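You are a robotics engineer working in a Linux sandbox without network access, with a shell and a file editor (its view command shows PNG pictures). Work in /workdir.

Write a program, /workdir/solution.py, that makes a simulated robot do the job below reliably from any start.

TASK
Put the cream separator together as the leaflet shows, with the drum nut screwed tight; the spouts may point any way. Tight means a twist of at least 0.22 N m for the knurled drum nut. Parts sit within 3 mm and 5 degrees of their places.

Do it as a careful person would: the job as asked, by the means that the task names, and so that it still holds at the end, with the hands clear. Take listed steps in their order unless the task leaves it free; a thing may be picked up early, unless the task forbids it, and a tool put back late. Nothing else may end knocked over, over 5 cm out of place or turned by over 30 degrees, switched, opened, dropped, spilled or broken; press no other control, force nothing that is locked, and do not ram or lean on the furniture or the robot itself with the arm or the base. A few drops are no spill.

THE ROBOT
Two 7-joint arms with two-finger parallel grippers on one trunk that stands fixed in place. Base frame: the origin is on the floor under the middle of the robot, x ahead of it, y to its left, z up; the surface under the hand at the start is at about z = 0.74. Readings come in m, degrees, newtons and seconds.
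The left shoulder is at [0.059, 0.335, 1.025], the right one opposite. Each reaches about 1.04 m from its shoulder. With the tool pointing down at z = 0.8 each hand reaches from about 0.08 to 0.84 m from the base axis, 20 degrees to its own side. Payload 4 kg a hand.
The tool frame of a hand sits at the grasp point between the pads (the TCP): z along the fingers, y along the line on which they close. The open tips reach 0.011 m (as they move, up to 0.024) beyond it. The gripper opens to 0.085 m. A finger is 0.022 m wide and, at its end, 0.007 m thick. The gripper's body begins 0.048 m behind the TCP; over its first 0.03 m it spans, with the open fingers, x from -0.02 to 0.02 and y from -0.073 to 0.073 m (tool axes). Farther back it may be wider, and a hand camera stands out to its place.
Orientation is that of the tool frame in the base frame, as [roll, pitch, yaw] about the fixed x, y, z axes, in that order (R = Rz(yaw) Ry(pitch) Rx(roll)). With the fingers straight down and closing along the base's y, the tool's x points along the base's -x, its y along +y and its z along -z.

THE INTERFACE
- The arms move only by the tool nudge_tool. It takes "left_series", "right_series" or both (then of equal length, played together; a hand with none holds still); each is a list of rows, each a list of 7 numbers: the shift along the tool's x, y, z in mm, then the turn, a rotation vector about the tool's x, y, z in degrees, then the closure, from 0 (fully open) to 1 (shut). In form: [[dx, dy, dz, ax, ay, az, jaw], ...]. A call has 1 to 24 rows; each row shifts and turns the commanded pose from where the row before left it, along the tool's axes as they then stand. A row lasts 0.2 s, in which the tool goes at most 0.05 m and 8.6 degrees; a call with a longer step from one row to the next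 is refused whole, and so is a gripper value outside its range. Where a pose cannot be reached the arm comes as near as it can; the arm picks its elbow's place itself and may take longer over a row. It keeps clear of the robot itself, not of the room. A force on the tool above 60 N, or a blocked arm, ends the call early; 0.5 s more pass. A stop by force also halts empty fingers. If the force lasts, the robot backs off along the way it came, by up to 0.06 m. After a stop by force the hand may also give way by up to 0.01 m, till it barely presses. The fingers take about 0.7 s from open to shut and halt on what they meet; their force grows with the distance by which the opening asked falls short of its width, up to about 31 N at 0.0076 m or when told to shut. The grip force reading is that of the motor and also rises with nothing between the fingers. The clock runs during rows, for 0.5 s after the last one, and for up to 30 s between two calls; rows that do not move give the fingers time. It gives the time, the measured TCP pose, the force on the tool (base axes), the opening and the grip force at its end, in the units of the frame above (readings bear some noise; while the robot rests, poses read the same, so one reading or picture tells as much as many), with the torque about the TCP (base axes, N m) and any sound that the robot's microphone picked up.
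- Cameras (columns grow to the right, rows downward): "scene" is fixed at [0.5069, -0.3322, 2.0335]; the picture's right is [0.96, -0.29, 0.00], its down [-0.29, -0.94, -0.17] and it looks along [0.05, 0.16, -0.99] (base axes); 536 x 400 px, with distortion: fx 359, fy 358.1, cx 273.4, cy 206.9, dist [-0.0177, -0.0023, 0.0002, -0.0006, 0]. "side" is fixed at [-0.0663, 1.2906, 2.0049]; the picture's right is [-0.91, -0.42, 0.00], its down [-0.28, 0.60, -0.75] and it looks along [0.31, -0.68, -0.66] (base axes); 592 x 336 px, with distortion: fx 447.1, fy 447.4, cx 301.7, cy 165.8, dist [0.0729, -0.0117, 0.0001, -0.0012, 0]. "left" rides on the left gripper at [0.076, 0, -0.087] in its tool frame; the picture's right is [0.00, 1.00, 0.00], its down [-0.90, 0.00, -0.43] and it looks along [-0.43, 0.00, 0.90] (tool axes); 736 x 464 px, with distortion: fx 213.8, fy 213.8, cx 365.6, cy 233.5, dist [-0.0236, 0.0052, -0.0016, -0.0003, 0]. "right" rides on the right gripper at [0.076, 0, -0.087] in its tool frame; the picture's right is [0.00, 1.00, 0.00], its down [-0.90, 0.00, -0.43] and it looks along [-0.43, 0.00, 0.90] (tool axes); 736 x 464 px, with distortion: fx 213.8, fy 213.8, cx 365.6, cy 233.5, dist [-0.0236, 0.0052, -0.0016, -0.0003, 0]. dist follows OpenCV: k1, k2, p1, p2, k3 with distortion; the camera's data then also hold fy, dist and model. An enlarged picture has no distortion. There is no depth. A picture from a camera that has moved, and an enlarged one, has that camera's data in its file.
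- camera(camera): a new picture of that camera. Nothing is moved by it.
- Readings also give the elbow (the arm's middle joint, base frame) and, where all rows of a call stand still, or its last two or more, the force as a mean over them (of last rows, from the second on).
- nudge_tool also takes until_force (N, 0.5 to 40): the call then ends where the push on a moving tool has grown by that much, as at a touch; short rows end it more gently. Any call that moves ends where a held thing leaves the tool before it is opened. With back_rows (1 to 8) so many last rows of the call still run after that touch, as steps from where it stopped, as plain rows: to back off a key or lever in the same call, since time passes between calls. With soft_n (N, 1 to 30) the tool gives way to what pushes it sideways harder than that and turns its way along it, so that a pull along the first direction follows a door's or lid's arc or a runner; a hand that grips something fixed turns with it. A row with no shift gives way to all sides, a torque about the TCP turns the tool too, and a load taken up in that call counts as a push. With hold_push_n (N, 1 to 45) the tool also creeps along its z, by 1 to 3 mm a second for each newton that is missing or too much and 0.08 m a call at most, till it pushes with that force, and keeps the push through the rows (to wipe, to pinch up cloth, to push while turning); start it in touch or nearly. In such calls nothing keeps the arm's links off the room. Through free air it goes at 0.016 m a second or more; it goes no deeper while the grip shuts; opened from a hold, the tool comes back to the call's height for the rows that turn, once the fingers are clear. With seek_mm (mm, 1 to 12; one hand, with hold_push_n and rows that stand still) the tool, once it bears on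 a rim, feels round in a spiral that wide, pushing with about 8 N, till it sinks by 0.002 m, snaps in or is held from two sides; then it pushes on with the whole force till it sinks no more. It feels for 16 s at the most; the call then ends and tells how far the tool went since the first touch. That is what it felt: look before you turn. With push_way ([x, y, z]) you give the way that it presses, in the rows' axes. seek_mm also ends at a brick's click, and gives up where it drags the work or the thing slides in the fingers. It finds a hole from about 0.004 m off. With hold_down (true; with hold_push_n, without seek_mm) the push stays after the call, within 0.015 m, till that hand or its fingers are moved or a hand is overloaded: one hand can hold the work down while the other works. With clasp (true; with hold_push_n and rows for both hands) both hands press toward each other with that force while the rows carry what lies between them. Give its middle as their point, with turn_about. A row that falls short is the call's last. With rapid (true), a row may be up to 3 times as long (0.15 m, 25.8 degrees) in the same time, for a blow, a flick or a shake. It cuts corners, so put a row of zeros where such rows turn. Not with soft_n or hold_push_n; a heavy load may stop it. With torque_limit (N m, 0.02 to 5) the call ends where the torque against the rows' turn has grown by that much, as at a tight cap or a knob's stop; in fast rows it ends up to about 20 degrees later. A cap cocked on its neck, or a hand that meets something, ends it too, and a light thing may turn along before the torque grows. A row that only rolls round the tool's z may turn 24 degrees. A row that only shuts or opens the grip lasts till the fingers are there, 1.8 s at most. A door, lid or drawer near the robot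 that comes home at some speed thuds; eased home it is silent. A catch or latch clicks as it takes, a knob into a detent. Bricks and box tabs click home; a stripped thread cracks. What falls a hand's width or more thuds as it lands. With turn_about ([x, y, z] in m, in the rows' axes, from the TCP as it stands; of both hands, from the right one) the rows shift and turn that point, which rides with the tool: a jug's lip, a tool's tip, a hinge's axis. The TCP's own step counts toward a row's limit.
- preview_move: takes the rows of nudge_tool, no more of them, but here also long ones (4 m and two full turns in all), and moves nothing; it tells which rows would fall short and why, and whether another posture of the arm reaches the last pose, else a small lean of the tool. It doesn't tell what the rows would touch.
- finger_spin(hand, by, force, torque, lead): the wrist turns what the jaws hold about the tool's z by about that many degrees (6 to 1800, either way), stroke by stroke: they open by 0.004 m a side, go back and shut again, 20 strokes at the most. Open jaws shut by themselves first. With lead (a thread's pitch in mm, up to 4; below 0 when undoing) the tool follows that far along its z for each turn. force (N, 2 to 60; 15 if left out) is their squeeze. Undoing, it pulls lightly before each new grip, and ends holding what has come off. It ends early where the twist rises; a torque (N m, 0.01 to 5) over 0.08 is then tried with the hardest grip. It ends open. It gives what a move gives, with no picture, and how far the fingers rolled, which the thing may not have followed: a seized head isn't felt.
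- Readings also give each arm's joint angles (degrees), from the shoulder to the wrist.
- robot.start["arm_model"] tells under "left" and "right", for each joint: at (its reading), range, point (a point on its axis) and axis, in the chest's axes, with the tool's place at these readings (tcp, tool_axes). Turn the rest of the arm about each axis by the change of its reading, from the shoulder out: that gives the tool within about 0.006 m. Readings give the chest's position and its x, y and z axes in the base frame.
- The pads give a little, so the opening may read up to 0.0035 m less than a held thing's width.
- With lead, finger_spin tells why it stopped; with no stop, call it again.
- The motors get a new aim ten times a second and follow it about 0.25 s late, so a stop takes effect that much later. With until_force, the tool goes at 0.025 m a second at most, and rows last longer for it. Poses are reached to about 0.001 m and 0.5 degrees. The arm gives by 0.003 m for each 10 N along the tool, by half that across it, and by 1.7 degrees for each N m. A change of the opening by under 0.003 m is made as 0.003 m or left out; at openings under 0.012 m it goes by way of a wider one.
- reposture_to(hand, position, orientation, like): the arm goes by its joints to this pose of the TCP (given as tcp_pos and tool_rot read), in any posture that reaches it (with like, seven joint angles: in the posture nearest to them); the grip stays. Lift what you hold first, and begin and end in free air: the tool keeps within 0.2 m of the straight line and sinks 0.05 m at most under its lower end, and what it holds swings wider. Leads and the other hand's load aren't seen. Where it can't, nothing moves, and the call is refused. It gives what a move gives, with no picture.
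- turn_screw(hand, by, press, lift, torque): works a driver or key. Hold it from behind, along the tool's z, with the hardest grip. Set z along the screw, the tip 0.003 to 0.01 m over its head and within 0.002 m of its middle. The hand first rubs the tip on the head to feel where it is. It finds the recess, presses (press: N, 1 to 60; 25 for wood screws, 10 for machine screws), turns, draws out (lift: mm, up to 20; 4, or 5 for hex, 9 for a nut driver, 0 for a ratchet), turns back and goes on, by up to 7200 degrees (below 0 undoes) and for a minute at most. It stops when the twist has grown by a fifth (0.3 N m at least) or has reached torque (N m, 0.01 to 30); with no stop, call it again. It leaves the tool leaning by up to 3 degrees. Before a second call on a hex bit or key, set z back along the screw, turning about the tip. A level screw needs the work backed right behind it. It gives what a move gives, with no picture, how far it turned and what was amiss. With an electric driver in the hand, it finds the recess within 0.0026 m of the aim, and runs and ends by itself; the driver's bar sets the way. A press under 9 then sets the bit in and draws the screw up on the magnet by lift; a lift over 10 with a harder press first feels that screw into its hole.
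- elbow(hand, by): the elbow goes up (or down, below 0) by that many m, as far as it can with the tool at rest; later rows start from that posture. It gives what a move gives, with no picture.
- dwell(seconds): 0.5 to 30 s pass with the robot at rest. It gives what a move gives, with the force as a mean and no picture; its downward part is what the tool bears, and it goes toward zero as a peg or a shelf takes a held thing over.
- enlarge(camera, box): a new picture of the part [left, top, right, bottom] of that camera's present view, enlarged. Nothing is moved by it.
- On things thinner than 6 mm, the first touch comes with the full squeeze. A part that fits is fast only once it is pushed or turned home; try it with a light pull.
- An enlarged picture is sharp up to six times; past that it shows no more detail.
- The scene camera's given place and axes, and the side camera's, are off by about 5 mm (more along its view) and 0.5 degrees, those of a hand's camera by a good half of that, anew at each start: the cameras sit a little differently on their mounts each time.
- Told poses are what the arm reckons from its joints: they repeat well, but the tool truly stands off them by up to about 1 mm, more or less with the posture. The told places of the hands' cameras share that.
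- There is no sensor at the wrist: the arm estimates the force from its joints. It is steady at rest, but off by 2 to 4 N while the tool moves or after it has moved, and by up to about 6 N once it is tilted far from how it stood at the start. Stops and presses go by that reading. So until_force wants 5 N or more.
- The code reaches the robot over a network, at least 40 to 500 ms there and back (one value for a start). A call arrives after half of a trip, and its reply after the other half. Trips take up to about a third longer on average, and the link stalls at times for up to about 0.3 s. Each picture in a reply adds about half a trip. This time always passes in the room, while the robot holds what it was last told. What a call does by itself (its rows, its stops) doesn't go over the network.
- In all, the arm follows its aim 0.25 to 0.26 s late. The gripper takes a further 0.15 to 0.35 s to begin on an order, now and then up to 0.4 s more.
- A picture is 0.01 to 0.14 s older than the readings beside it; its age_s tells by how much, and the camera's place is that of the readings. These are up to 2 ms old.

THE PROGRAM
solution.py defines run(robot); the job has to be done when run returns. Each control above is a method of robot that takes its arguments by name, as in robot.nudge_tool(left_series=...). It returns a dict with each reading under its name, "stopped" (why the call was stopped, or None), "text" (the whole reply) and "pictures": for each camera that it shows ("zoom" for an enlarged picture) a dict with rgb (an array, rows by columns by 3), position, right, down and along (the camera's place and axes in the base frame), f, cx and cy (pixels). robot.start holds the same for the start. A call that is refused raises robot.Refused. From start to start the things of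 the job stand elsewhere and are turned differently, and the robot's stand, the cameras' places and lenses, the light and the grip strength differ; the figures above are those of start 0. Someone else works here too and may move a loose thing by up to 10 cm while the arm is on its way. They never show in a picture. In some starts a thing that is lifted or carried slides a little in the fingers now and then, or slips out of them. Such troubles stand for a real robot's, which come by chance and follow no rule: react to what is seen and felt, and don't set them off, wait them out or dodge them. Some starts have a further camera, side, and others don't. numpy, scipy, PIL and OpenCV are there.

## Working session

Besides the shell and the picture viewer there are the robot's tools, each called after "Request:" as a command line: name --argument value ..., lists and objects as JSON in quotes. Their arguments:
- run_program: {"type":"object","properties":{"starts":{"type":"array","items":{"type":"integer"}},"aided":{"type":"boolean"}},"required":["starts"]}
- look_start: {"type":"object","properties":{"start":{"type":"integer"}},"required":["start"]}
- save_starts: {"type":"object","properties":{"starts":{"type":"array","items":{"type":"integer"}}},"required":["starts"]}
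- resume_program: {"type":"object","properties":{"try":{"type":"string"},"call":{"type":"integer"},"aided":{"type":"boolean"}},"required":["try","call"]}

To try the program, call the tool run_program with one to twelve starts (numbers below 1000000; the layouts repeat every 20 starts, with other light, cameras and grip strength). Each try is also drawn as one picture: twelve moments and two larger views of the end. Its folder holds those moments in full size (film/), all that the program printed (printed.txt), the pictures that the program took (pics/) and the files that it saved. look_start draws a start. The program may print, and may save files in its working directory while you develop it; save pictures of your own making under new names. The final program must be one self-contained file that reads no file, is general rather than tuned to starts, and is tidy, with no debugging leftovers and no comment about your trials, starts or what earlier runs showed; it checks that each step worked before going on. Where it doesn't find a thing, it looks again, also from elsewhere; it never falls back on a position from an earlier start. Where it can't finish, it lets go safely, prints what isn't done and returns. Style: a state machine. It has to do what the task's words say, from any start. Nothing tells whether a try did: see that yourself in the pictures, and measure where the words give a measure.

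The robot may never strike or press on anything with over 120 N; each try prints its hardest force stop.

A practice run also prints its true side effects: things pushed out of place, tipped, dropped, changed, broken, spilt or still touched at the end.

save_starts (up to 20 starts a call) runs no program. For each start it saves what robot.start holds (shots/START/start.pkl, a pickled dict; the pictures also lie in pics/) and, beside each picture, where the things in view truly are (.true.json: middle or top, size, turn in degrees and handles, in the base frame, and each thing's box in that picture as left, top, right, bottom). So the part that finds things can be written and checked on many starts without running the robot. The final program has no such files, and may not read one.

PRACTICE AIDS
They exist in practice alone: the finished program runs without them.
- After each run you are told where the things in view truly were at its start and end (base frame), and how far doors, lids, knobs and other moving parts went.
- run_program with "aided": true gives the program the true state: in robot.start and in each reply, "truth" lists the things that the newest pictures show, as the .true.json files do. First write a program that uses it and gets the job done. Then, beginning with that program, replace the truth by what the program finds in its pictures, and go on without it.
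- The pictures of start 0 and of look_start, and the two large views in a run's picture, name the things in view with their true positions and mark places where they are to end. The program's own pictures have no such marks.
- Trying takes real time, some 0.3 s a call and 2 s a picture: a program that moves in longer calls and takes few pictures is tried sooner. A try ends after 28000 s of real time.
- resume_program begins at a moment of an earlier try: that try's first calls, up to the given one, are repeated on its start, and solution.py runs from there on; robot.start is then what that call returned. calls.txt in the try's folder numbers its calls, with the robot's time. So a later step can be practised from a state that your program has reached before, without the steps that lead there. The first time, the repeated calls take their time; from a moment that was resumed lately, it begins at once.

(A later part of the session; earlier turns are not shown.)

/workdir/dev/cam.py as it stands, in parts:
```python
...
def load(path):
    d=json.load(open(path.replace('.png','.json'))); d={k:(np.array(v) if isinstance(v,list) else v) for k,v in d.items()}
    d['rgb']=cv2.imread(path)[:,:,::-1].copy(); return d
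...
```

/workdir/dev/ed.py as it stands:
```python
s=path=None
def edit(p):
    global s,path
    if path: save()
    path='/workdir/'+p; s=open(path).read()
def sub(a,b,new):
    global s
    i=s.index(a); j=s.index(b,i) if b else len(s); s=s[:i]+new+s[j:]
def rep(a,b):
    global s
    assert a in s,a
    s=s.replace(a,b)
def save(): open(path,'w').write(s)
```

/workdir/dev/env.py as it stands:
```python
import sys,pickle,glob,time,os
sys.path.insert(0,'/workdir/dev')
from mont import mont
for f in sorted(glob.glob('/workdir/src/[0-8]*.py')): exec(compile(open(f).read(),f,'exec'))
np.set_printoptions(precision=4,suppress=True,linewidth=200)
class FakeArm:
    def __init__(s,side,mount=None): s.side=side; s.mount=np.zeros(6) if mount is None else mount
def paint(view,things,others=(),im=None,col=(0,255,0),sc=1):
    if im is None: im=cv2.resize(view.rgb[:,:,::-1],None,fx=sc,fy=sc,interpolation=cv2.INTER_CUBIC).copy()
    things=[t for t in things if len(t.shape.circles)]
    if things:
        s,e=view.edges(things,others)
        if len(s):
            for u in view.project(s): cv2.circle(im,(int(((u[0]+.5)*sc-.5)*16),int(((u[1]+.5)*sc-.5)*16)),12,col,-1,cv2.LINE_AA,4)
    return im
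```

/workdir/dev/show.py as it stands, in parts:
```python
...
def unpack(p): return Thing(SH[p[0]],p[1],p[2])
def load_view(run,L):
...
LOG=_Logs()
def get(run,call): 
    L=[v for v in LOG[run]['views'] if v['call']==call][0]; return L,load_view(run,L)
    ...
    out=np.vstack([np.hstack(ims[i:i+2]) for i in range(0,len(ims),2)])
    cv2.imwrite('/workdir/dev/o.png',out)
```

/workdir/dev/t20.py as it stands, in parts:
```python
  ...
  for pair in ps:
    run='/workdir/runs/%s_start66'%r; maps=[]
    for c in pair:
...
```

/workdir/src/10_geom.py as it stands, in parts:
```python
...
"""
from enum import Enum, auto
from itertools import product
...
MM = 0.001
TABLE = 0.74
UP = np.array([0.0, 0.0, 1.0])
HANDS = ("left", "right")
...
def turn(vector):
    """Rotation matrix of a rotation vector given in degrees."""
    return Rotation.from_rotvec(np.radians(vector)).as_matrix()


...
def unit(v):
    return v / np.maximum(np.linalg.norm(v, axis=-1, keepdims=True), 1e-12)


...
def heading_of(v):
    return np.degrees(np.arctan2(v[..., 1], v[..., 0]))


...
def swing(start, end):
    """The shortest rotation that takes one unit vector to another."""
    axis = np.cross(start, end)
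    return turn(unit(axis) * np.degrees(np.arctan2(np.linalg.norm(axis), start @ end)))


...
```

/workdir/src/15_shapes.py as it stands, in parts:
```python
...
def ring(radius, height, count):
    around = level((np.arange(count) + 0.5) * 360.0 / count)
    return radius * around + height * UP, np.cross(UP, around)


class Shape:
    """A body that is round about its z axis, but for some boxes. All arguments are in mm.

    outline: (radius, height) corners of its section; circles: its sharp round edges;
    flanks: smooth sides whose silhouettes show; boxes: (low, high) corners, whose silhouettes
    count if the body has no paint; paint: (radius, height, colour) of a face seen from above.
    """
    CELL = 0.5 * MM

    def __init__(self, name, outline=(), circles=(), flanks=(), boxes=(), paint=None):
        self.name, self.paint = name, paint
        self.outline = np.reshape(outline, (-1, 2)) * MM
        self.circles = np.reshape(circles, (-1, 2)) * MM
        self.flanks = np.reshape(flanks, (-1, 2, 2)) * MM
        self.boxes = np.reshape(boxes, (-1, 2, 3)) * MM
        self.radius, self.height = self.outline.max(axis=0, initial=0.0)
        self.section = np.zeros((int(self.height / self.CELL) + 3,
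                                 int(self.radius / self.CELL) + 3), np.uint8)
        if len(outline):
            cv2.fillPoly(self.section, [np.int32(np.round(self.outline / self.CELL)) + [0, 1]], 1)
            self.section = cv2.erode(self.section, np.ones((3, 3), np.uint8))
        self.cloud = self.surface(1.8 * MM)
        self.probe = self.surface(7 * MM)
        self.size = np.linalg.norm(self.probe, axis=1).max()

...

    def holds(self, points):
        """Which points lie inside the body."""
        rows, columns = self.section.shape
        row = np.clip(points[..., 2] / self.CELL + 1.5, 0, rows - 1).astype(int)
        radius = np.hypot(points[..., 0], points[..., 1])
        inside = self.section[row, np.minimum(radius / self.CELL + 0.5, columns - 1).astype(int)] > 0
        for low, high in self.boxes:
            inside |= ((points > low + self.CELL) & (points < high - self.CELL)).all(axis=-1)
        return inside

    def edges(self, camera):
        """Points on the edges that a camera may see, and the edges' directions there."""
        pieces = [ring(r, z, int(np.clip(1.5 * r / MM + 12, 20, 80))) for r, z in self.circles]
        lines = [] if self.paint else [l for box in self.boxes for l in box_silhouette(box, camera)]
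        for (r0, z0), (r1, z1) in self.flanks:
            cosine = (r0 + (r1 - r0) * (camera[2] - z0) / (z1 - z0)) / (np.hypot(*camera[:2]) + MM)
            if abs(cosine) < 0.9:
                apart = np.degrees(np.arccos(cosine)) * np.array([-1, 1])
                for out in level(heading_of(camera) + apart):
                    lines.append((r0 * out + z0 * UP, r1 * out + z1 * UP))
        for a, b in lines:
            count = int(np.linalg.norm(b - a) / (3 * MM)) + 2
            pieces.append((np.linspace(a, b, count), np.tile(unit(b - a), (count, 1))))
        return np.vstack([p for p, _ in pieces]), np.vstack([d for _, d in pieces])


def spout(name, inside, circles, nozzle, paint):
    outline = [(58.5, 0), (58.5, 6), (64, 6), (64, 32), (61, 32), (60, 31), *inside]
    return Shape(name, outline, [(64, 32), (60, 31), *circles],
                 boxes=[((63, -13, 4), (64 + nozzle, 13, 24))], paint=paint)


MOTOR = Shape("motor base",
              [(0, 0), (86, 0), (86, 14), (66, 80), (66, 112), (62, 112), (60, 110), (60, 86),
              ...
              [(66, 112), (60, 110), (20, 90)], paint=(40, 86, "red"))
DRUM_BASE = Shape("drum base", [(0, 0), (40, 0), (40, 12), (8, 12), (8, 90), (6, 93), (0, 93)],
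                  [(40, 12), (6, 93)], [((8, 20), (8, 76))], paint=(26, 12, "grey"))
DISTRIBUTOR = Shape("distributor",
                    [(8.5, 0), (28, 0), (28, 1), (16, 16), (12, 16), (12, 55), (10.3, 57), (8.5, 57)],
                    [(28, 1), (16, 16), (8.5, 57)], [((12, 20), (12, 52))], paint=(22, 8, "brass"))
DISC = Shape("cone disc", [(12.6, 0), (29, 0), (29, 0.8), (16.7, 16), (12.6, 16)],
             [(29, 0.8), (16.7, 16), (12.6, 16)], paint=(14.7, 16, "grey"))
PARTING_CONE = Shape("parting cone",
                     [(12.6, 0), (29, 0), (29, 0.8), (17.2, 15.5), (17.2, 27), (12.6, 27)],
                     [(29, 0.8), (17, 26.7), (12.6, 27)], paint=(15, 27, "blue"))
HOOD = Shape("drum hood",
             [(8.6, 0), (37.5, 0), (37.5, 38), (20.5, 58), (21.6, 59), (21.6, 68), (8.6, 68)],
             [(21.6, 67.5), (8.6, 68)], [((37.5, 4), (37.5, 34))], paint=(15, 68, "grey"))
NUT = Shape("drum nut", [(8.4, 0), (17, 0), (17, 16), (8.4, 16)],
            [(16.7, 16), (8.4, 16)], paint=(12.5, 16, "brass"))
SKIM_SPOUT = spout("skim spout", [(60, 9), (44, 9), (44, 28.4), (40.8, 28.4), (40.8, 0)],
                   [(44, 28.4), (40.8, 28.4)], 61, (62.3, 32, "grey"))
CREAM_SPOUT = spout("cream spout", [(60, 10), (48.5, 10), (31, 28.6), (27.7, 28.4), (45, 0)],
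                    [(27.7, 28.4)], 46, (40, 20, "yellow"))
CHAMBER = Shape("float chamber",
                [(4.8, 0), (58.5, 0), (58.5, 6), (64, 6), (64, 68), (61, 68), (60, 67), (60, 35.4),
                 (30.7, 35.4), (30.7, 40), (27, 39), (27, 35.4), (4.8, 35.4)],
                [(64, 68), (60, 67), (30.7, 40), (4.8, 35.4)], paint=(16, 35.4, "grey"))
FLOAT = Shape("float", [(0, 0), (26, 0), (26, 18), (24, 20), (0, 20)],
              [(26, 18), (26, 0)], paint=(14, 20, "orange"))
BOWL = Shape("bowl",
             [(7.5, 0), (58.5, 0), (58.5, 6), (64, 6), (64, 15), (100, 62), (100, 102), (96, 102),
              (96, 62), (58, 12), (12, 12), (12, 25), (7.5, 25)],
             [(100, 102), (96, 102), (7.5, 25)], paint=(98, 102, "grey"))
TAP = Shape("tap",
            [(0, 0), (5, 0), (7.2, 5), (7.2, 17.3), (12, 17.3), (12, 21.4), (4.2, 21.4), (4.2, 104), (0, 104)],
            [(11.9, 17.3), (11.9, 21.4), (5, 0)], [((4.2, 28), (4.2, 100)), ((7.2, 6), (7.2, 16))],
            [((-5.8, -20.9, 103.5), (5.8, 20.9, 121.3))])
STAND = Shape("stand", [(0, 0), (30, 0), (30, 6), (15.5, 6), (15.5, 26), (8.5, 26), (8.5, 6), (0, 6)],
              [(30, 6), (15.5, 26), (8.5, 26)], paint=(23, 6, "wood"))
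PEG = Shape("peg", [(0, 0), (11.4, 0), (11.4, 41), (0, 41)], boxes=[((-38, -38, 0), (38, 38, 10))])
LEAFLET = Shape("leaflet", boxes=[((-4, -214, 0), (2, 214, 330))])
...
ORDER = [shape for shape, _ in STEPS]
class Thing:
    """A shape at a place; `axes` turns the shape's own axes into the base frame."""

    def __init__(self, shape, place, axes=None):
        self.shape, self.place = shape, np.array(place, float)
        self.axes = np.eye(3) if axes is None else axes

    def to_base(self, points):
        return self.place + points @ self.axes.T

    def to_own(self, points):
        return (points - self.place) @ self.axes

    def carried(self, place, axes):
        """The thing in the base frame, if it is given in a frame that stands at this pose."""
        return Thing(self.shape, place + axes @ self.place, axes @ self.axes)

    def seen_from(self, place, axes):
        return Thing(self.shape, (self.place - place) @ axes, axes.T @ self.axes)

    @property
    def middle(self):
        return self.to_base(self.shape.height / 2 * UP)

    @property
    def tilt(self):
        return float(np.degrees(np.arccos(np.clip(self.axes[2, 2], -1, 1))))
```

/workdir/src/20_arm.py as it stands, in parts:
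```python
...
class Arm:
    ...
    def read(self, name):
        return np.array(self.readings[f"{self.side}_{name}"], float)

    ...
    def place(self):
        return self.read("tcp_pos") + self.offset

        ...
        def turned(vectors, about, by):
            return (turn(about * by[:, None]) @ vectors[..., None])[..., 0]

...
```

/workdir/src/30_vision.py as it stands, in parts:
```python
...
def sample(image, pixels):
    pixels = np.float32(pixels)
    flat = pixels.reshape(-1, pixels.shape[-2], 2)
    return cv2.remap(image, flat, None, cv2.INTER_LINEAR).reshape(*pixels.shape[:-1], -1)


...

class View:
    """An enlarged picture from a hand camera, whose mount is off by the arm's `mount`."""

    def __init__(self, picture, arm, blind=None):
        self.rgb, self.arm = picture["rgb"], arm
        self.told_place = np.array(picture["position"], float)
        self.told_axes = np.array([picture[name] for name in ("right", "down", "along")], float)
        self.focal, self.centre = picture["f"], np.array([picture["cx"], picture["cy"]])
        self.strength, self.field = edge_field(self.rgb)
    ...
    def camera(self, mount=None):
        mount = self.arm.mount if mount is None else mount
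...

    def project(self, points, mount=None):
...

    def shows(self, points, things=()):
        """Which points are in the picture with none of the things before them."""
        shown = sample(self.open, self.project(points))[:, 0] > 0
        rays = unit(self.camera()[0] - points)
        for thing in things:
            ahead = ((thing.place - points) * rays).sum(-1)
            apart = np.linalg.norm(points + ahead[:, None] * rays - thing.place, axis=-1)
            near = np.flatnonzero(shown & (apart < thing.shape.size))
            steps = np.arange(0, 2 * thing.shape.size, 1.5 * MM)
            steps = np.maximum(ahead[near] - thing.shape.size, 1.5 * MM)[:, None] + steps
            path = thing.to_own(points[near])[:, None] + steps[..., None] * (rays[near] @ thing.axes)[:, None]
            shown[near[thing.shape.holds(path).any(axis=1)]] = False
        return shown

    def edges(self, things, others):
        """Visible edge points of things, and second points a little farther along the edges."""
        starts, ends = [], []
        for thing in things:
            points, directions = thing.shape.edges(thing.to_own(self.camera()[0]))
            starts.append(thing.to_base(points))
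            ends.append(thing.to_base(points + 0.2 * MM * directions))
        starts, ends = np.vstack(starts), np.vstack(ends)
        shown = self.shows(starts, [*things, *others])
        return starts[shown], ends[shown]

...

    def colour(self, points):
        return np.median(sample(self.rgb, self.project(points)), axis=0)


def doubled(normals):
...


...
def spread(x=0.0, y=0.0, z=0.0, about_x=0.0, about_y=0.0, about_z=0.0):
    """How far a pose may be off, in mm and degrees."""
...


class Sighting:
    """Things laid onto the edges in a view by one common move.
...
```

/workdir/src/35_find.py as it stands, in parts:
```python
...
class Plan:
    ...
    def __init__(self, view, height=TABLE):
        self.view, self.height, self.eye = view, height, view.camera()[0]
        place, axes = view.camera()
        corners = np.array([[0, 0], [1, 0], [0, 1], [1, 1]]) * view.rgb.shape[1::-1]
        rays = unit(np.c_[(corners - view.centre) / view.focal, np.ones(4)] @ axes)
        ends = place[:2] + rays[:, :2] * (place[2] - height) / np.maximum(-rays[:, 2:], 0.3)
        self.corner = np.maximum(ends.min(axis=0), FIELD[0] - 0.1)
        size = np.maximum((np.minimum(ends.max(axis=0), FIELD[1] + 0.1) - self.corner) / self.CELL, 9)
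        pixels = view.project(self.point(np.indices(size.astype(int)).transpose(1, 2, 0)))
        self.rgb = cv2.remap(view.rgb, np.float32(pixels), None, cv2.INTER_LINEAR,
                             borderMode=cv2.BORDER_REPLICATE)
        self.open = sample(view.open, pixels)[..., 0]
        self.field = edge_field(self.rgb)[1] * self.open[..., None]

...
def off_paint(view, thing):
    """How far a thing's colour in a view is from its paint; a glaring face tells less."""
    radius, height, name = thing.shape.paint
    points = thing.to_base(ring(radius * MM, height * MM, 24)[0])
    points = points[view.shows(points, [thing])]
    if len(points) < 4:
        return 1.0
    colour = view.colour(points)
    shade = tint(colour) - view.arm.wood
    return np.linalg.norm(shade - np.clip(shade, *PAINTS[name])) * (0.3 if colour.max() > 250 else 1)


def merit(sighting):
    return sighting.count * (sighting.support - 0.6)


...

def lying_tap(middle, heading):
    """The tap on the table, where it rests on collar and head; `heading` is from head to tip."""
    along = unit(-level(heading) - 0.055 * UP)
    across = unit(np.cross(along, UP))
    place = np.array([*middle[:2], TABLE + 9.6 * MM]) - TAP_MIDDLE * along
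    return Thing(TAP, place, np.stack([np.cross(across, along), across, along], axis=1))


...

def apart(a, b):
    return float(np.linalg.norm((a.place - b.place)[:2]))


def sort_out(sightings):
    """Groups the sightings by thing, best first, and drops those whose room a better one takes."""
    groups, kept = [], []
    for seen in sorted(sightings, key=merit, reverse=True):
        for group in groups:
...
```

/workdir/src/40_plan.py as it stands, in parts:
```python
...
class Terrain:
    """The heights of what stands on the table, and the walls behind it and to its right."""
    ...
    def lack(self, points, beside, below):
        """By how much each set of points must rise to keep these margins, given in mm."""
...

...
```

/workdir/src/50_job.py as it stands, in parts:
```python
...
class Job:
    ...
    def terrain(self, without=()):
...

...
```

```bash
cd /workdir && cp -r src backup/src_b && cat > /tmp/e.py <<'E'
exec(open('/workdir/dev/ed.py').read())
edit('src/15_shapes.py')
rep('''    count if the body has no paint; paint: (radius, height, colour) of a face seen from above.
''','''    count if the body has no paint; paint: (radius, height, colour) of a face seen from above;
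    low_circles and low_flanks count only for a camera that looks from the side or from below.
''')
rep('''flanks=(), boxes=(), paint=None):
''','''flanks=(), boxes=(), paint=None,
                 low_circles=(), low_flanks=()):
''')
rep('''        self.boxes = np.reshape(boxes''','''        self.all_circles = np.reshape([*circles, *low_circles], (-1, 2)) * MM
        self.all_flanks = np.reshape([*flanks, *low_flanks], (-1, 2, 2)) * MM
        self.boxes = np.reshape(boxes''')
rep('''        pieces = [ring(r, z, int(np.clip(1.5 * r / MM + 12, 20, 80))) for r, z in self.circles]
''','''        above = unit(camera)[2] > 0.5
        circles, flanks = (self.circles, self.flanks) if above else (self.all_circles, self.all_flanks)
        pieces = [ring(r, z, int(np.clip(1.5 * r / MM + 12, 20, 80))) for r, z in circles]
''')
rep("in self.flanks:\n","in flanks:\n")
sub('def spout(','MOTOR = Shape','''def spout(name, inside, circles, nozzle, paint):
    outline = [(54.5, 6), (54.5, 0), (58.5, 0), (58.5, 6), (64, 6), (64, 32), (61, 32), (60, 31), *inside]
    return Shape(name, outline, [(64, 32), (60, 31), *circles], paint=paint,
                 boxes=[((63, -13, 4), (64 + nozzle, 13, 24))], low_circles=[(64, 6), (54.5, 0.5)])


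''')
sub('DRUM_BASE = Shape','BOWL = Shape','''DRUM_BASE = Shape("drum base", [(0, 0), (40, 0), (40, 12), (8, 12), (8, 90), (6, 93), (0, 93)],
                  [(40, 12), (6, 93)], [((8, 20), (8, 76))], paint=(26, 12, "grey"),
                  low_circles=[(40, 0.7)])
DISTRIBUTOR = Shape("distributor",
                    [(10.5, 0), (28, 0), (28, 1), (16, 16), (12, 16), (12, 55), (10.3, 57), (8.5, 57),
                     (8.5, 2)],
                    [(28, 1), (16, 16), (8.5, 57)], [((12, 20), (12, 52))], paint=(22, 8, "brass"),
                    low_circles=[(10.5, 0), (8.5, 2)], low_flanks=[((27, 2.3), (17, 14.8))])
HOLLOW_CONE = [(12.6, 13.3), (15.2, 13.3), (25.9, 0), (29, 0), (29, 0.8)]
DISC = Shape("cone disc", [*HOLLOW_CONE, (16.7, 16), (12.6, 16)],
             [(29, 0.8), (16.7, 16), (12.6, 16)], paint=(14.7, 16, "grey"),
             low_circles=[(16.8, 13.2), (12.6, 13.3)], low_flanks=[((28, 2), (17.7, 14.8))])
PARTING_CONE = Shape("parting cone", [*HOLLOW_CONE, (17.2, 15.5), (17.2, 27), (12.6, 27)],
                     [(29, 0.8), (17, 26.7), (12.6, 27)], paint=(15, 27, "blue"),
                     low_circles=[(16.8, 13.2), (12.6, 13.3)],
                     low_flanks=[((28, 2), (18, 14.5)), ((17.2, 17), (17.2, 25))])
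HOOD = Shape("drum hood",
             [(34.5, 0), (37.5, 0), (37.5, 38), (20.5, 58), (21.6, 59), (21.6, 68), (8.6, 68),
              (8.6, 55), (18, 55), (34.5, 36)],
             [(21.6, 67.5), (8.6, 68)], [((37.5, 4), (37.5, 34))], paint=(15, 68, "grey"),
             low_circles=[(37.5, 0), (34.5, 0)], low_flanks=[((36, 39.8), (22, 56.2))])
NUT = Shape("drum nut", [(10, 0), (17, 0), (17, 16), (8.4, 16), (8.4, 1.7)],
            [(16.7, 16), (8.4, 16)], paint=(12.5, 16, "brass"),
            low_circles=[(16.7, 0), (10, 0), (8.4, 1.7)], low_flanks=[((16.8, 2), (16.8, 14))])
SKIM_SPOUT = spout("skim spout", [(60, 9), (44, 9), (44, 28.4), (40.8, 28.4), (40.8, 6)],
                   [(44, 28.4), (40.8, 28.4)], 61, (62.3, 32, "grey"))
CREAM_SPOUT = spout("cream spout", [(60, 10), (48.5, 10), (31, 28.6), (27.7, 28.4), (45, 6)],
                    [(27.7, 28.4)], 46, (40, 20, "yellow"))
CHAMBER = Shape("float chamber",
                [(54.5, 0), (58.5, 0), (58.5, 6), (64, 6), (64, 68), (61, 68), (60, 67), (60, 35.4),
                 (30.7, 35.4), (30.7, 40), (27, 39), (27, 35.4), (4.8, 35.4), (4.8, 31.5), (54.5, 31.5)],
                [(64, 68), (60, 67), (30.7, 40), (4.8, 35.4)], paint=(16, 35.4, "grey"),
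                low_circles=[(64, 6), (54.5, 0.5), (4.8, 31.5)], low_flanks=[((64, 9), (64, 65))])
FLOAT = Shape("float", [(0, 0), (24, 0), (26, 2), (26, 18), (24, 20), (0, 20)],
              [(26, 18), (26, 2)], paint=(14, 20, "orange"), low_flanks=[((26, 4), (26, 16))])
''')
rep('''    @property
    def tilt(self):''','''    @property
    def lowest(self):
        return self.to_base(self.shape.cloud)[:, 2].min()

    @property
    def tilt(self):''')
edit('src/30_vision.py')
rep('''class View:''','''def hidden(points, eye, things):
    """Which points have one of the things between them and an eye."""
    behind, rays = np.zeros(len(points), bool), unit(eye - points)
    for thing in things:
        size, ahead = thing.shape.size, ((thing.place - points) * rays).sum(-1)
        aside = np.linalg.norm(points + ahead[:, None] * rays - thing.place, axis=-1)
        near = np.flatnonzero(~behind & (aside < size))
        steps = np.maximum(ahead[near] - size, 1.5 * MM)[:, None] + np.arange(0, 2 * size, 1.5 * MM)
        path = thing.to_own(points[near])[:, None] + steps[..., None] * (rays[near] @ thing.axes)[:, None]
        behind[near] = thing.shape.holds(path).any(axis=1)
    return behind


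class View:''')
sub('''        rays = unit(self.camera()[0] - points)
        for thing in things:
            ahead = ((thing.place - points) * rays).sum(-1)
            apart''','''    def edges(self, things, others)''','''        shown[shown] = ~hidden(points[shown], self.camera()[0], things)
        return shown

    def rays(self, pixels):
        flat = (pixels - self.centre) / self.focal
        return unit(np.concatenate([flat, np.ones_like(flat[..., :1])], axis=-1) @ self.camera()[1])

''')
rep('''    def colour(self, points):''','''    def without(self, things):
        """The view with the edges of some things wiped out."""
        view, kept = copy(self), self.open.copy()
        for thing in things:
            starts, ends = self.edges([thing], [other for other in things if apart(other, thing) < 0.2])
            if len(starts):
                strokes = self.project(np.stack([starts + k * (ends - starts) for k in (-20, 20)], axis=1))
                cv2.polylines(kept, np.int32(np.round(strokes)), False, 0, 4)
        view.field = self.field * kept[..., None]
        return view

    def colour(self, points):''')
edit('src/10_geom.py')
rep("from enum","from copy import copy\nfrom enum")
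edit('src/35_find.py')
rep('''        place, axes = view.camera()
        corners = np.array([[0, 0], [1, 0], [0, 1], [1, 1]]) * view.rgb.shape[1::-1]
        rays = unit(np.c_[(corners - view.centre) / view.focal, np.ones(4)] @ axes)
        ends = place[:2] + rays[:, :2] * (place[2] - height) / np.maximum(-rays[:, 2:], 0.3)
''','''        rays = view.rays(np.array([[0, 0], [1, 0], [0, 1], [1, 1]]) * view.rgb.shape[1::-1])
        ends = self.eye[:2] + rays[:, :2] * (self.eye[2] - height) / np.maximum(-rays[:, 2:], 0.3)
''')
rep('''    points = thing.to_base(ring(radius * MM, height * MM, 24)[0])
''','''    points = thing.to_base(ring(radius * MM, height * MM, 24)[0] if thing.tilt < 45 else thing.shape.probe)
''')
rep('''def lying_tap(''','''def aspects(shape):
    """The ways a shape can look from above: its axes, and points and directions of its edges."""
    turns, edges = [], []
    for tilt in range(0, 181, 18):
        own = Thing(shape, -shape.height / 2 * turn([0, tilt, 0])[:, 2], turn([0, tilt, 0]))
        points, directions = shape.edges(own.to_own(0.3 * UP))
        shown = np.flatnonzero(~hidden(own.to_base(points), 0.3 * UP, [own]))
        shown = shown[np.linspace(0, len(shown) - 1, 64).astype(int)]
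        for spin in np.linspace(0, 360, int(24 * np.sin(np.radians(tilt))) + 1, endpoint=False):
            turns.append(turn(spin * UP) @ own.axes)
            edges.append([points[shown] - shape.height / 2 * UP, directions[shown]] @ turns[-1].T)
    return np.array(turns), *np.swapaxes(edges, 0, 1)


def likely_poses(view, shape, terrain):
    """Poses, however turned, in which a shape on the terrain best fits a view's edges; best first.

    The picture is searched tile by tile, since a shape looks nearly the same all over a tile.
    """
    tile, margin, eye = 24, 100, view.camera()[0]
    stride = max(2.5 * MM * view.focal / (eye[2] - TABLE), 2.5)
    angles = np.arange(8) * np.pi / 4
    matches = np.maximum(view.field @ np.float32([np.cos(angles), np.sin(angles)]), 0) ** 2
    matches = cv2.GaussianBlur(cv2.dilate(matches, np.ones((int(stride) | 1,) * 2, np.uint8)), (0, 0), stride / 2)
    cells = (np.array(view.open.shape) / stride).astype(int)
    matches = np.pad(matches[np.ix_(*[np.int32(np.arange(n) * stride) for n in cells])].transpose(2, 0, 1),
                     ((0, 0), (margin, margin), (margin, margin)))
    windows = np.lib.stride_tricks.sliding_window_view(matches, (tile, tile), axis=(1, 2))
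    turns, points, directions = aspects(shape)
    found = []
    for row, column, rise in product(*[range(0, n, tile) for n in cells], (0, 0.035, 0.075, 0.12, 0.17)):
        pixel = (np.array([column, row]) + tile / 2) * stride
        ray = view.rays(pixel)
        frame = swing(UP, -ray)
        upward = (frame @ turns)[:, 2, 2:]
        heights = TABLE + rise + (shape.outline[:, 0] * np.sqrt(1.0001 - upward ** 2)
                                  - (shape.outline[:, 1] - shape.height / 2) * upward).max(axis=1)
        middles = eye + ray * ((eye[2] - heights) / max(-ray[2], 0.2))[:, None]
        if eye[2] - heights.max() < 0.07 or terrain.lack(middles[:1], 50, 0) + heights[0] < TABLE + rise - 0.02:
            continue
        starts = middles[:, None] + points @ frame.T
        normals = doubled(view.normals(starts, starts + 0.2 * MM * directions @ frame.T))
        bins = np.int32(np.round(np.arctan2(normals[..., 1], normals[..., 0]) * 4 / np.pi)) % 8
        corners = np.int32(np.round(view.project(starts)[..., ::-1] / stride)) + margin - tile // 2
        corners = np.clip(corners, 0, np.array(windows.shape[1:3]) - 1)
        scores = windows[bins, corners[..., 0], corners[..., 1]].mean(axis=1).reshape(len(turns), -1)
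        for number in np.argsort(-scores.max(axis=1))[:5]:
            ray = view.rays((np.array([column, row]) + divmod(scores[number].argmax(), tile)[::-1]) * stride)
            middle = eye + ray * (eye[2] - heights[number]) / max(-ray[2], 0.2)
            axes = swing(UP, -ray) @ turns[number]
            found.append((scores[number].max(), Thing(shape, middle - shape.height / 2 * axes[:, 2], axes)))
    return [thing for _, thing in sorted(found, key=lambda pair: -pair[0])]


def sight_anyhow(view, shape, others, terrain):
    """Sightings of a shape that may lie in any way among known things; best first."""
    others = [thing for thing in others if len(thing.shape.circles)]
    view, sightings = view.without(others), []
    for thing in likely_poses(view, shape, terrain)[:40]:
        frame = swing(UP, unit(view.camera()[0] - thing.middle))
        near = [other for other in others if apart(other, thing) < 0.2]
        for doubt in (spread(2, 2, 12, 8, 8, 6), spread(1, 1, 5, 3, 3, 2)):
            seen = Sighting(view, [thing], near, doubt, thing.middle, frame)
            thing = seen.thing
            if seen.support < 0.5:
                break
        else:
            seen.support -= off_paint(view, thing) / 2
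            floating = -terrain.lack(thing.to_base(shape.probe), 8, 0)
            if seen.support > 0.62 and seen.count > 25 and max(floating, TABLE - thing.lowest) < 0.015:
                sightings.append(seen)
    return sorted(sightings, key=merit, reverse=True)


def lying_tap(''')
rep('''def apart(a, b):
    return float(np.linalg.norm((a.place - b.place)[:2]))


''','')
edit('src/15_shapes.py')
s=s.rstrip('\n')+'''


def apart(a, b):
    return float(np.linalg.norm((a.place - b.place)[:2]))


'''
save()
E
python3 /tmp/e.py; cat dev/t14.py; for r in 60 62 67; do grep -A14 -m1 "== SEARCH" runs/023_start$r/out.txt | grep -v "^.*;" | cut -c1-100 | head -5; python3 -c "
import pickle;d=pickle.load(open('runs/023_start$r/log.pkl','rb'));c=[s[1]['calls'] for s in d['snaps'] if s[0]=='SEARCH'];print(c,[v['call'] for v in d['views'] if v['call']>c[0]][:8])"; done
```

```text
"""t14.py RUNS : replay the detection of surveys"""
exec(open('/workdir/dev/show.py').read())
from multiprocessing import Pool
def one(run):
    cv2.setNumThreads(1)
    d=[s for n,s in LOG[run]['snaps'] if n=='CHOOSE'][0]; arms={h:FakeArm(h) for h in HANDS}; plans=[]
    for L in LOG[run]['views'][:10]:
        v=load_view(run,L); v.arm=arms[L['side']]; v.arm.wood=d['arms'][HANDS.index(L['side'])][1]; plans.append(Plan(v))
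    shapes=[s for s in dict.fromkeys([*ORDER,STAND]) if s is not TAP]
    S=[g for p in plans for s in shapes for g in sight_round_things(p,s,[PEG_SHELF if s in(DISC,PARTING_CONE) else 0.0])]
    G=sort_out(S); kept={id(g) for gr in G for g in gr}
    fl=[g for g in S if g.thing.shape is FLOAT and id(g) in kept]
    stray=[g for g in S if id(g) not in kept and all(apart(g.thing,gr[0].thing)>0.7*(g.thing.shape.radius+gr[0].thing.shape.radius) for gr in G)]
    rival=max([(sum(merit(g) for g in S if id(g) not in kept and g.thing.shape is s and apart(g.thing,gr[0].thing)<0.05)/sum(map(merit,gr)),s.name,gr[0].thing.shape.name) for gr in G for s in shapes])
    weak=sorted((sum(map(merit,gr)),len(gr),gr[0].thing.shape.name) for gr in G)[:3]
    return '%s n=%d weak %s rival %.2f %s/%s stray %s float %s'%(run[5:],len(G),['%s %d:%.0f'%(n,k,m) for m,k,n in weak],*rival,['%s %.0f'%(g.thing.shape.name,merit(g)) for g in stray],[round(g.support,2) for g in fl])
with Pool(8) as P:
    for l in P.imap(one,sys.argv[1:]): print(l)
 139.6 #70 == SEARCH 2 
 141.9 #71     . nudge_tool r n=7  p=[473.4  11.7 983.3] f=[ 1.3  0.  -1.9] tq=[-0.04  0.23  0.19] w
 145.2 #73     . nudge_tool r n=10  p=[524.2 -59.3 983.3] f=[-2.  -0.2 -1.6] tq=[-0.01 -0.25  0.13] 
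 151.2 #75     . nudge_tool r n=24  p=[518.3  34.3 982.5] f=[ 0.5  0.8 -0.9] tq=[-0.17 -0.07  0.17] 
 153.9 #76     . nudge_tool r n=11  p=[522.7  84.9 981.9] f=[-0.7 -0.3 -0.2] tq=[-0.09 -0.2   0.18] 
[70, 107] [72, 74, 77, 79, 81, 84, 86, 88]
 464.5 #225 == SEARCH 13 
 466.9 #226     . nudge_tool r n=7  p=[ 422.8 -119.4  983.9] f=[0.7 1.6 0.2] tq=[-0.24  0.1  -0.1 ] 
 466.9 #227 missing [] mounts [array([-3.15,  2.27,  2.24, -0.12, -0.2 , -0.07]), array([-0.61,  1.7
 466.9 #227 == CHOOSE 13 
 466.9 #227 == TAKE 13 drum nut at [406.54 -73.61 740.  ] right cost 0.20 lean 0 take 20 put 20
[225, 231] [227, 229, 233, 235]
  98.5 #36 == SEARCH 1 
 100.6 #37     . nudge_tool r n=6  p=[396.6 -56.8 982.4] f=[1.4 1.3 0.3] tq=[-0.12  0.1   0.24] w=26
 100.6 #38 missing [] mounts [array([ 1.69,  3.28, -3.62,  0.06, -0.19,  0.27]), array([ 1.61, -3.14
 100.6 #38 == CHOOSE 1 
 100.6 #38 == TAKE 1 drum base at [427.88 -54.53 740.  ] right cost 0.15 lean 0 take 15 put 15
[36, 122, 129] [38, 40, 42, 46, 48, 52, 54, 56]
```

```bash
cd /workdir && cat > dev/t21.py <<'E'
"""t21.py RUN:call:shape ... : general detection on recorded views"""
exec(open('/workdir/dev/show.py').read())
ims=[]; sc=float(os.environ.get('SC',0.55)); cols=int(os.environ.get('COLS',4))
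for a in sys.argv[1:]:
    run,c,name=a.split(':'); run=glob.glob('/workdir/runs/'+run.replace('_','_start'))[0]; L,v=get(run,int(c)); shape=globals()[name]
    d=[s for n,s in LOG[run]['snaps'] if s['calls']<=int(c)][-1]; v.arm.wood=d['arms'][HANDS.index(L['side'])][1]
    others=[unpack(p) for k in ('stack','loose','fixed') for p in d[k] if k!='loose' or (p[0]!=shape.name or (shape is DISC and p[1][2]>0.76))]
    t=time.time(); S=sight_anyhow(v,shape,others,Terrain(others,d['walls'])); t=time.time()-t
    print(a,'%.1fs'%t,len(S),' | '.join('%s low %.0f tilt %.0f %.2f/%d'%(np.round(s.thing.middle[:2]*1e3).astype(int),(s.thing.lowest-TABLE)*1e3,s.thing.tilt,s.support,s.count) for s in S[:4]))
    im=paint(v,[])
    for s,col in list(zip(S[:1],[(0,255,0)]))[::-1]: paint(v,[s.thing],[],im,col)
    im=cv2.resize(im,(int(736*sc),int(464*sc)),interpolation=cv2.INTER_AREA); cv2.putText(im,a,(5,20),0,0.5,(0,0,255),1); ims.append(im)
while len(ims)>cols and len(ims)%cols: ims.append(ims[0]*0)
cv2.imwrite('/workdir/dev/o.png',np.vstack([np.hstack(ims[i:i+cols]) for i in range(0,len(ims),cols)]))
E
python3 dev/t21.py 023_60:{72,74,77}:DISTRIBUTOR 023_62:{227,229}:NUT 023_67:124:DISC 023_67:38:DRUM_BASE 023_60:72:NUT
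```

```text
023_60:72:DISTRIBUTOR 3.2s 5 [446 -37] low -1 tilt 103 0.77/96 | [446 -37] low -1 tilt 103 0.76/96 | [446 -37] low -1 tilt 103 0.76/95 | [451 -38] low 5 tilt 104 0.66/83
023_60:74:DISTRIBUTOR 3.1s 4 [446 -37] low -1 tilt 104 0.80/101 | [446 -37] low -0 tilt 103 0.79/100 | [446 -37] low -1 tilt 105 0.78/101 | [449 -39] low 3 tilt 103 0.64/80
023_60:77:DISTRIBUTOR 3.1s 11 [447 -37] low 0 tilt 103 0.81/102 | [447 -37] low 1 tilt 103 0.81/102 | [447 -37] low 0 tilt 103 0.81/102 | [447 -37] low 0 tilt 103 0.81/101
023_62:227:NUT 2.6s 13 [404 -72] low -4 tilt 34 1.00/61 | [404 -72] low -4 tilt 34 1.00/61 | [409 -74] low 6 tilt 3 1.00/61 | [408 -75] low 5 tilt 3 1.00/61
023_62:229:NUT 1.3s 2 [405 -75] low -4 tilt 4 0.64/39 | [406 -74] low -3 tilt 4 0.64/39
023_67:124:DISC 2.5s 9 [430 -36] low 1 tilt 0 1.00/122 | [429 -36] low -12 tilt 174 0.80/121 | [429 -36] low 8 tilt 173 0.80/119 | [429 -37] low 7 tilt 173 0.78/117
023_67:38:DRUM_BASE 3.2s 3 [428 -55] low 1 tilt 0 1.00/133 | [433 -55] low -5 tilt 8 0.88/82 | [438 -59] low -9 tilt 16 0.64/85
023_60:72:NUT 2.7s 10 [ 397 -314] low -2 tilt 1 0.93/57 | [ 392 -323] low -5 tilt 95 0.90/55 | [ 396 -314] low -2 tilt 1 0.90/55 | [ 393 -321] low -3 tilt 96 0.89/54
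```

View /workdir/dev/o.png

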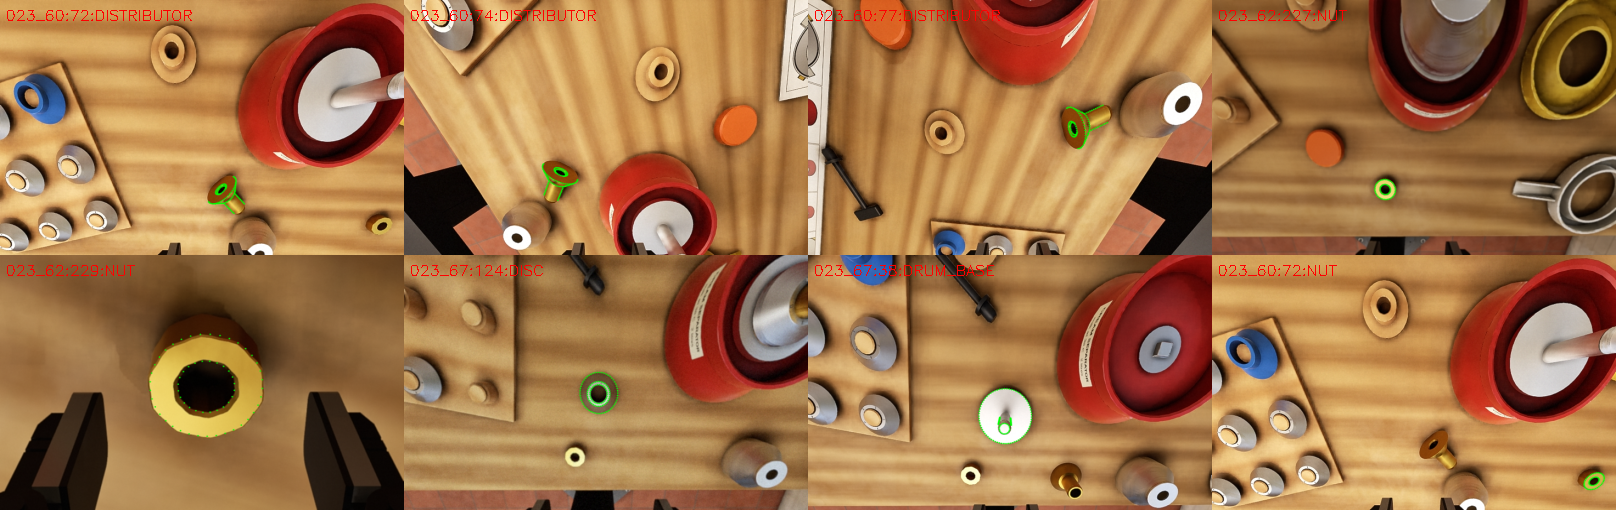

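```bash
cd /workdir && cat > /tmp/e.py <<'E'
exec(open('/workdir/dev/ed.py').read())
edit('src/15_shapes.py')
rep('''    def holds(self, points):''','''    def resting_tilts(self):
        """The tilts at which the body touches a flat top along a long side of its hull."""
        hull = cv2.convexHull(np.float32([*self.outline, (0, 0), (0, self.height)]))[:, 0]
        sides = (np.roll(hull, -1, axis=0) - hull)[(hull + np.roll(hull, -1, axis=0))[:, 0] > 0]
        return np.round(abs(heading_of(sides[np.linalg.norm(sides, axis=1) > 11 * MM])), 1)

    def holds(self, points):''')
rep('''    @property
    def middle(self):''','''    def turned(self, rotation):
        """The thing after a rotation about its middle."""
        return Thing(self.shape, self.middle + rotation @ (self.place - self.middle), rotation @ self.axes)

    def flipped(self):
        return self.turned(turn(180 * self.axes[:, 0]))

    @property
    def middle(self):''')
edit('src/35_find.py')
sub('def sight_anyhow','def lying_tap','''def at_rest(thing, eye):
    """The thing on the table in the nearest of its resting poses, on the same line of sight."""
    tilt = min(thing.shape.resting_tilts(), key=lambda tilt: abs(tilt - thing.tilt))
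    axis = turn(heading_of(thing.axes[:, 2]) * UP) @ turn([0, tilt, 0]) @ UP
    thing, ray = thing.turned(swing(thing.axes[:, 2], axis)), thing.middle - eye
    return Thing(thing.shape, thing.place + ray * (TABLE - thing.lowest) / ray[2], thing.axes)


def sight_resting(view, thing, others, doubt):
    """A sighting of a thing that rests on a level top."""
    lying = thing.shape is TAP or 1 < thing.tilt < 179
    return Sighting(view, [thing], others, spread(doubt, doubt, 0.5, about_z=doubt * lying), thing.middle)


def sight_anyhow(view, shape, others, terrain):
    """Sightings of a shape that may lie in any way among known things; best first."""
    others = [thing for thing in others if len(thing.shape.circles)]
    view, eye, sightings = view.without(others), view.camera()[0], []
    for thing in likely_poses(view, shape, terrain)[:40]:
        frame = swing(UP, unit(eye - thing.middle))
        near = [other for other in others if apart(other, thing) < 0.2]
        rough = Sighting(view, [thing], near, spread(2, 2, 12, 8, 8, 6), thing.middle, frame)
        if rough.support < 0.4:
            continue
        propped = Sighting(view, rough.things, near, spread(1, 1, 5, 3, 3, 2), rough.thing.middle, frame)
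        propped.support -= 0.06
        for seen in (propped, sight_resting(view, at_rest(rough.thing, eye), near, 2)):
            points = seen.thing.to_base(shape.probe)
            beneath = terrain.lack(points * [1, 1, 0], 6, 0)
            if seen is propped:
                possible = beneath > TABLE + 4 * MM and terrain.lack(points, 6, 0) > -0.015
            else:
                possible = not any(other.shape.holds(other.to_own(points)).mean() > 0.02 for other in near)
            seen.support -= off_paint(view, seen.thing) / 2
            if possible and seen.support > 0.55 and seen.count > 25 and seen.thing.lowest > TABLE - 0.01:
                sightings.append(seen)
    return sorted(sightings, key=merit, reverse=True)


def right_way_round(view, thing):
    """Settles which face of a nut or a float is up: the nut's bore is chamfered at its foot."""
    facing = unit(thing.to_own(view.camera()[0]) - thing.shape.height / 2 * UP)[2]
    if thing.shape is NUT and abs(facing) > 0.55:
        rings = np.array([ring(radius * MM, NUT.height * (facing > 0), 24)[0] for radius in (9.2, 11.5)])
        inner, outer = np.log(np.float32(sample(view.rgb, view.project(thing.to_base(rings)))).sum(-1) + 20)
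        wrong = (np.median(abs(inner - outer)) > 0.15) == (facing > 0)
    else:
        wrong = thing.shape is FLOAT and thing.tilt > 90
    return thing.flipped() if wrong else thing


''')
rep("def merit(sighting):\n    return sighting.count * (sighting.support - 0.6)","def merit(sighting):\n    return sighting.count * (sighting.support - 0.5)")
save()
E
python3 /tmp/e.py; sed -i 's/return sighting.count \* (sighting.support - 0.5)/return sighting.count * (sighting.support - 0.6)/' src/35_find.py; python3 - <<'E'
exec(open('/workdir/dev/env.py').read())
for s in dict.fromkeys(ORDER): print(s.name,s.resting_tilts(),end='; ')
E
echo; python3 dev/t21.py 023_60:{72,74}:DISTRIBUTOR 023_62:{227,229,233,235}:NUT 023_67:124:DISC 023_60:72:NUT
cat > /tmp/t.py <<'E'
exec(open('/workdir/dev/show.py').read())
for run in sorted(glob.glob('/workdir/runs/023_*')):
  out=[]
  for L in LOG[run]['views']:
    for s in L['seen']:
        if s['state']=='TAKE' and s['after'][0][0]=='drum nut':
            v=load_view(run,L); t=unpack(s['after'][0])
            rings = np.array([ring(radius * MM, NUT.height, 24)[0] for radius in (9.2, 11.5)])
            inner, outer = np.log(np.float32(sample(v.rgb, v.project(t.to_base(rings)))).sum(-1) + 20)
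            out.append('%.2f'%np.median(abs(inner-outer)))
  print(run[-2:],out,end=' ')
E
python3 /tmp/t.py
```

```text
motor base [  0.   90.  101.5 180. ]; drum base [  0.   90.  112.3]; distributor [106.5   0. ]; cone disc [129. 180.   0.]; parting cone [114.2 180.    0. ]; drum hood [117.9 180.    0.   90. ]; drum nut [180.   0.  90.]; skim spout [180.   0.  90.]; cream spout [180.   0.  90.]; float chamber [180.   0.  90.]; float [  0.  90. 180.]; bowl [180.    0.   57.3  90. ]; tap [68.7 95.4]; 
023_60:72:DISTRIBUTOR 3.9s 6 [446 -36] low -0 tilt 106 0.77/107 | [446 -36] low -0 tilt 106 0.76/107 | [446 -36] low -0 tilt 106 0.76/107 | [446 -36] low -0 tilt 106 0.75/105
023_60:74:DISTRIBUTOR 3.6s 8 [447 -37] low -0 tilt 106 0.79/108 | [447 -37] low -0 tilt 106 0.79/107 | [447 -37] low -0 tilt 106 0.79/107 | [447 -37] low 0 tilt 106 0.78/107
023_62:227:NUT 3.2s 14 [407 -74] low 0 tilt 0 1.00/61 | [406 -74] low 0 tilt 0 1.00/61 | [407 -74] low 0 tilt 0 1.00/61 | [407 -74] low 0 tilt 0 1.00/61
023_62:229:NUT 1.8s 6 [407 -74] low -0 tilt 0 0.57/35 | [407 -74] low -0 tilt 0 0.57/35 | [407 -74] low -0 tilt 0 0.57/35 | [407 -74] low -0 tilt 0 0.57/35
023_62:233:NUT 3.0s 9 [406 -74] low -0 tilt 0 1.00/61 | [406 -74] low -0 tilt 0 1.00/61 | [406 -74] low -0 tilt 0 1.00/61 | [406 -74] low -0 tilt 0 1.00/61
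023_62:235:NUT 1.7s 4 [407 -74] low -0 tilt 0 0.59/36 | [407 -74] low 0 tilt 0 0.59/36 | [407 -74] low -0 tilt 0 0.56/34 | [407 -74] low -0 tilt 0 0.56/34
023_67:124:DISC 3.1s 9 [430 -36] low 0 tilt 0 1.00/122 | [429 -36] low 0 tilt 180 0.81/123 | [429 -36] low 0 tilt 180 0.80/123 | [429 -36] low 0 tilt 180 0.80/123
023_60:72:NUT 3.8s 12 [ 397 -312] low -0 tilt 0 0.92/56 | [ 397 -312] low -0 tilt 0 0.87/53 | [612 199] low -9 tilt 65 0.71/75 | [ 394 -319] low -0 tilt 90 0.77/47
60 [] 61 [] 62 ['0.01', '0.02', '0.83', '0.86'] 63 [] 64 ['0.01', '0.03'] 65 ['0.01', '0.01'] 66 ['0.03', '0.04'] 67 [] 68 ['0.01', '0.01'] 69 ['0.02', '0.02'] 70 ['0.01', '0.03'] 71 ['0.05', '0.05'] 
```

```bash
cd /workdir && cat > /tmp/t.py <<'E'
exec(open('/workdir/dev/show.py').read())
import scipy.ndimage as ni
ims=[]
for run in ('/workdir/runs/023_start67','/workdir/runs/023_start62'):
  for L in LOG[run]['views']:
    if L['call'] in ((124,) if '67' in run else (227,)) or (L['seen'] and L['seen'][0]['state']=='TAKE' and L['seen'][0]['after'][0][0]=='parting cone'):
        v=load_view(run,L); ims.append(cv2.resize(paint(v,[]),None,fx=0.7,fy=0.7))
cv2.imwrite('/workdir/dev/o.png',np.hstack(ims[:1]+ims[1:3]))
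E
python3 /tmp/t.py
```

```text
(no output)
```

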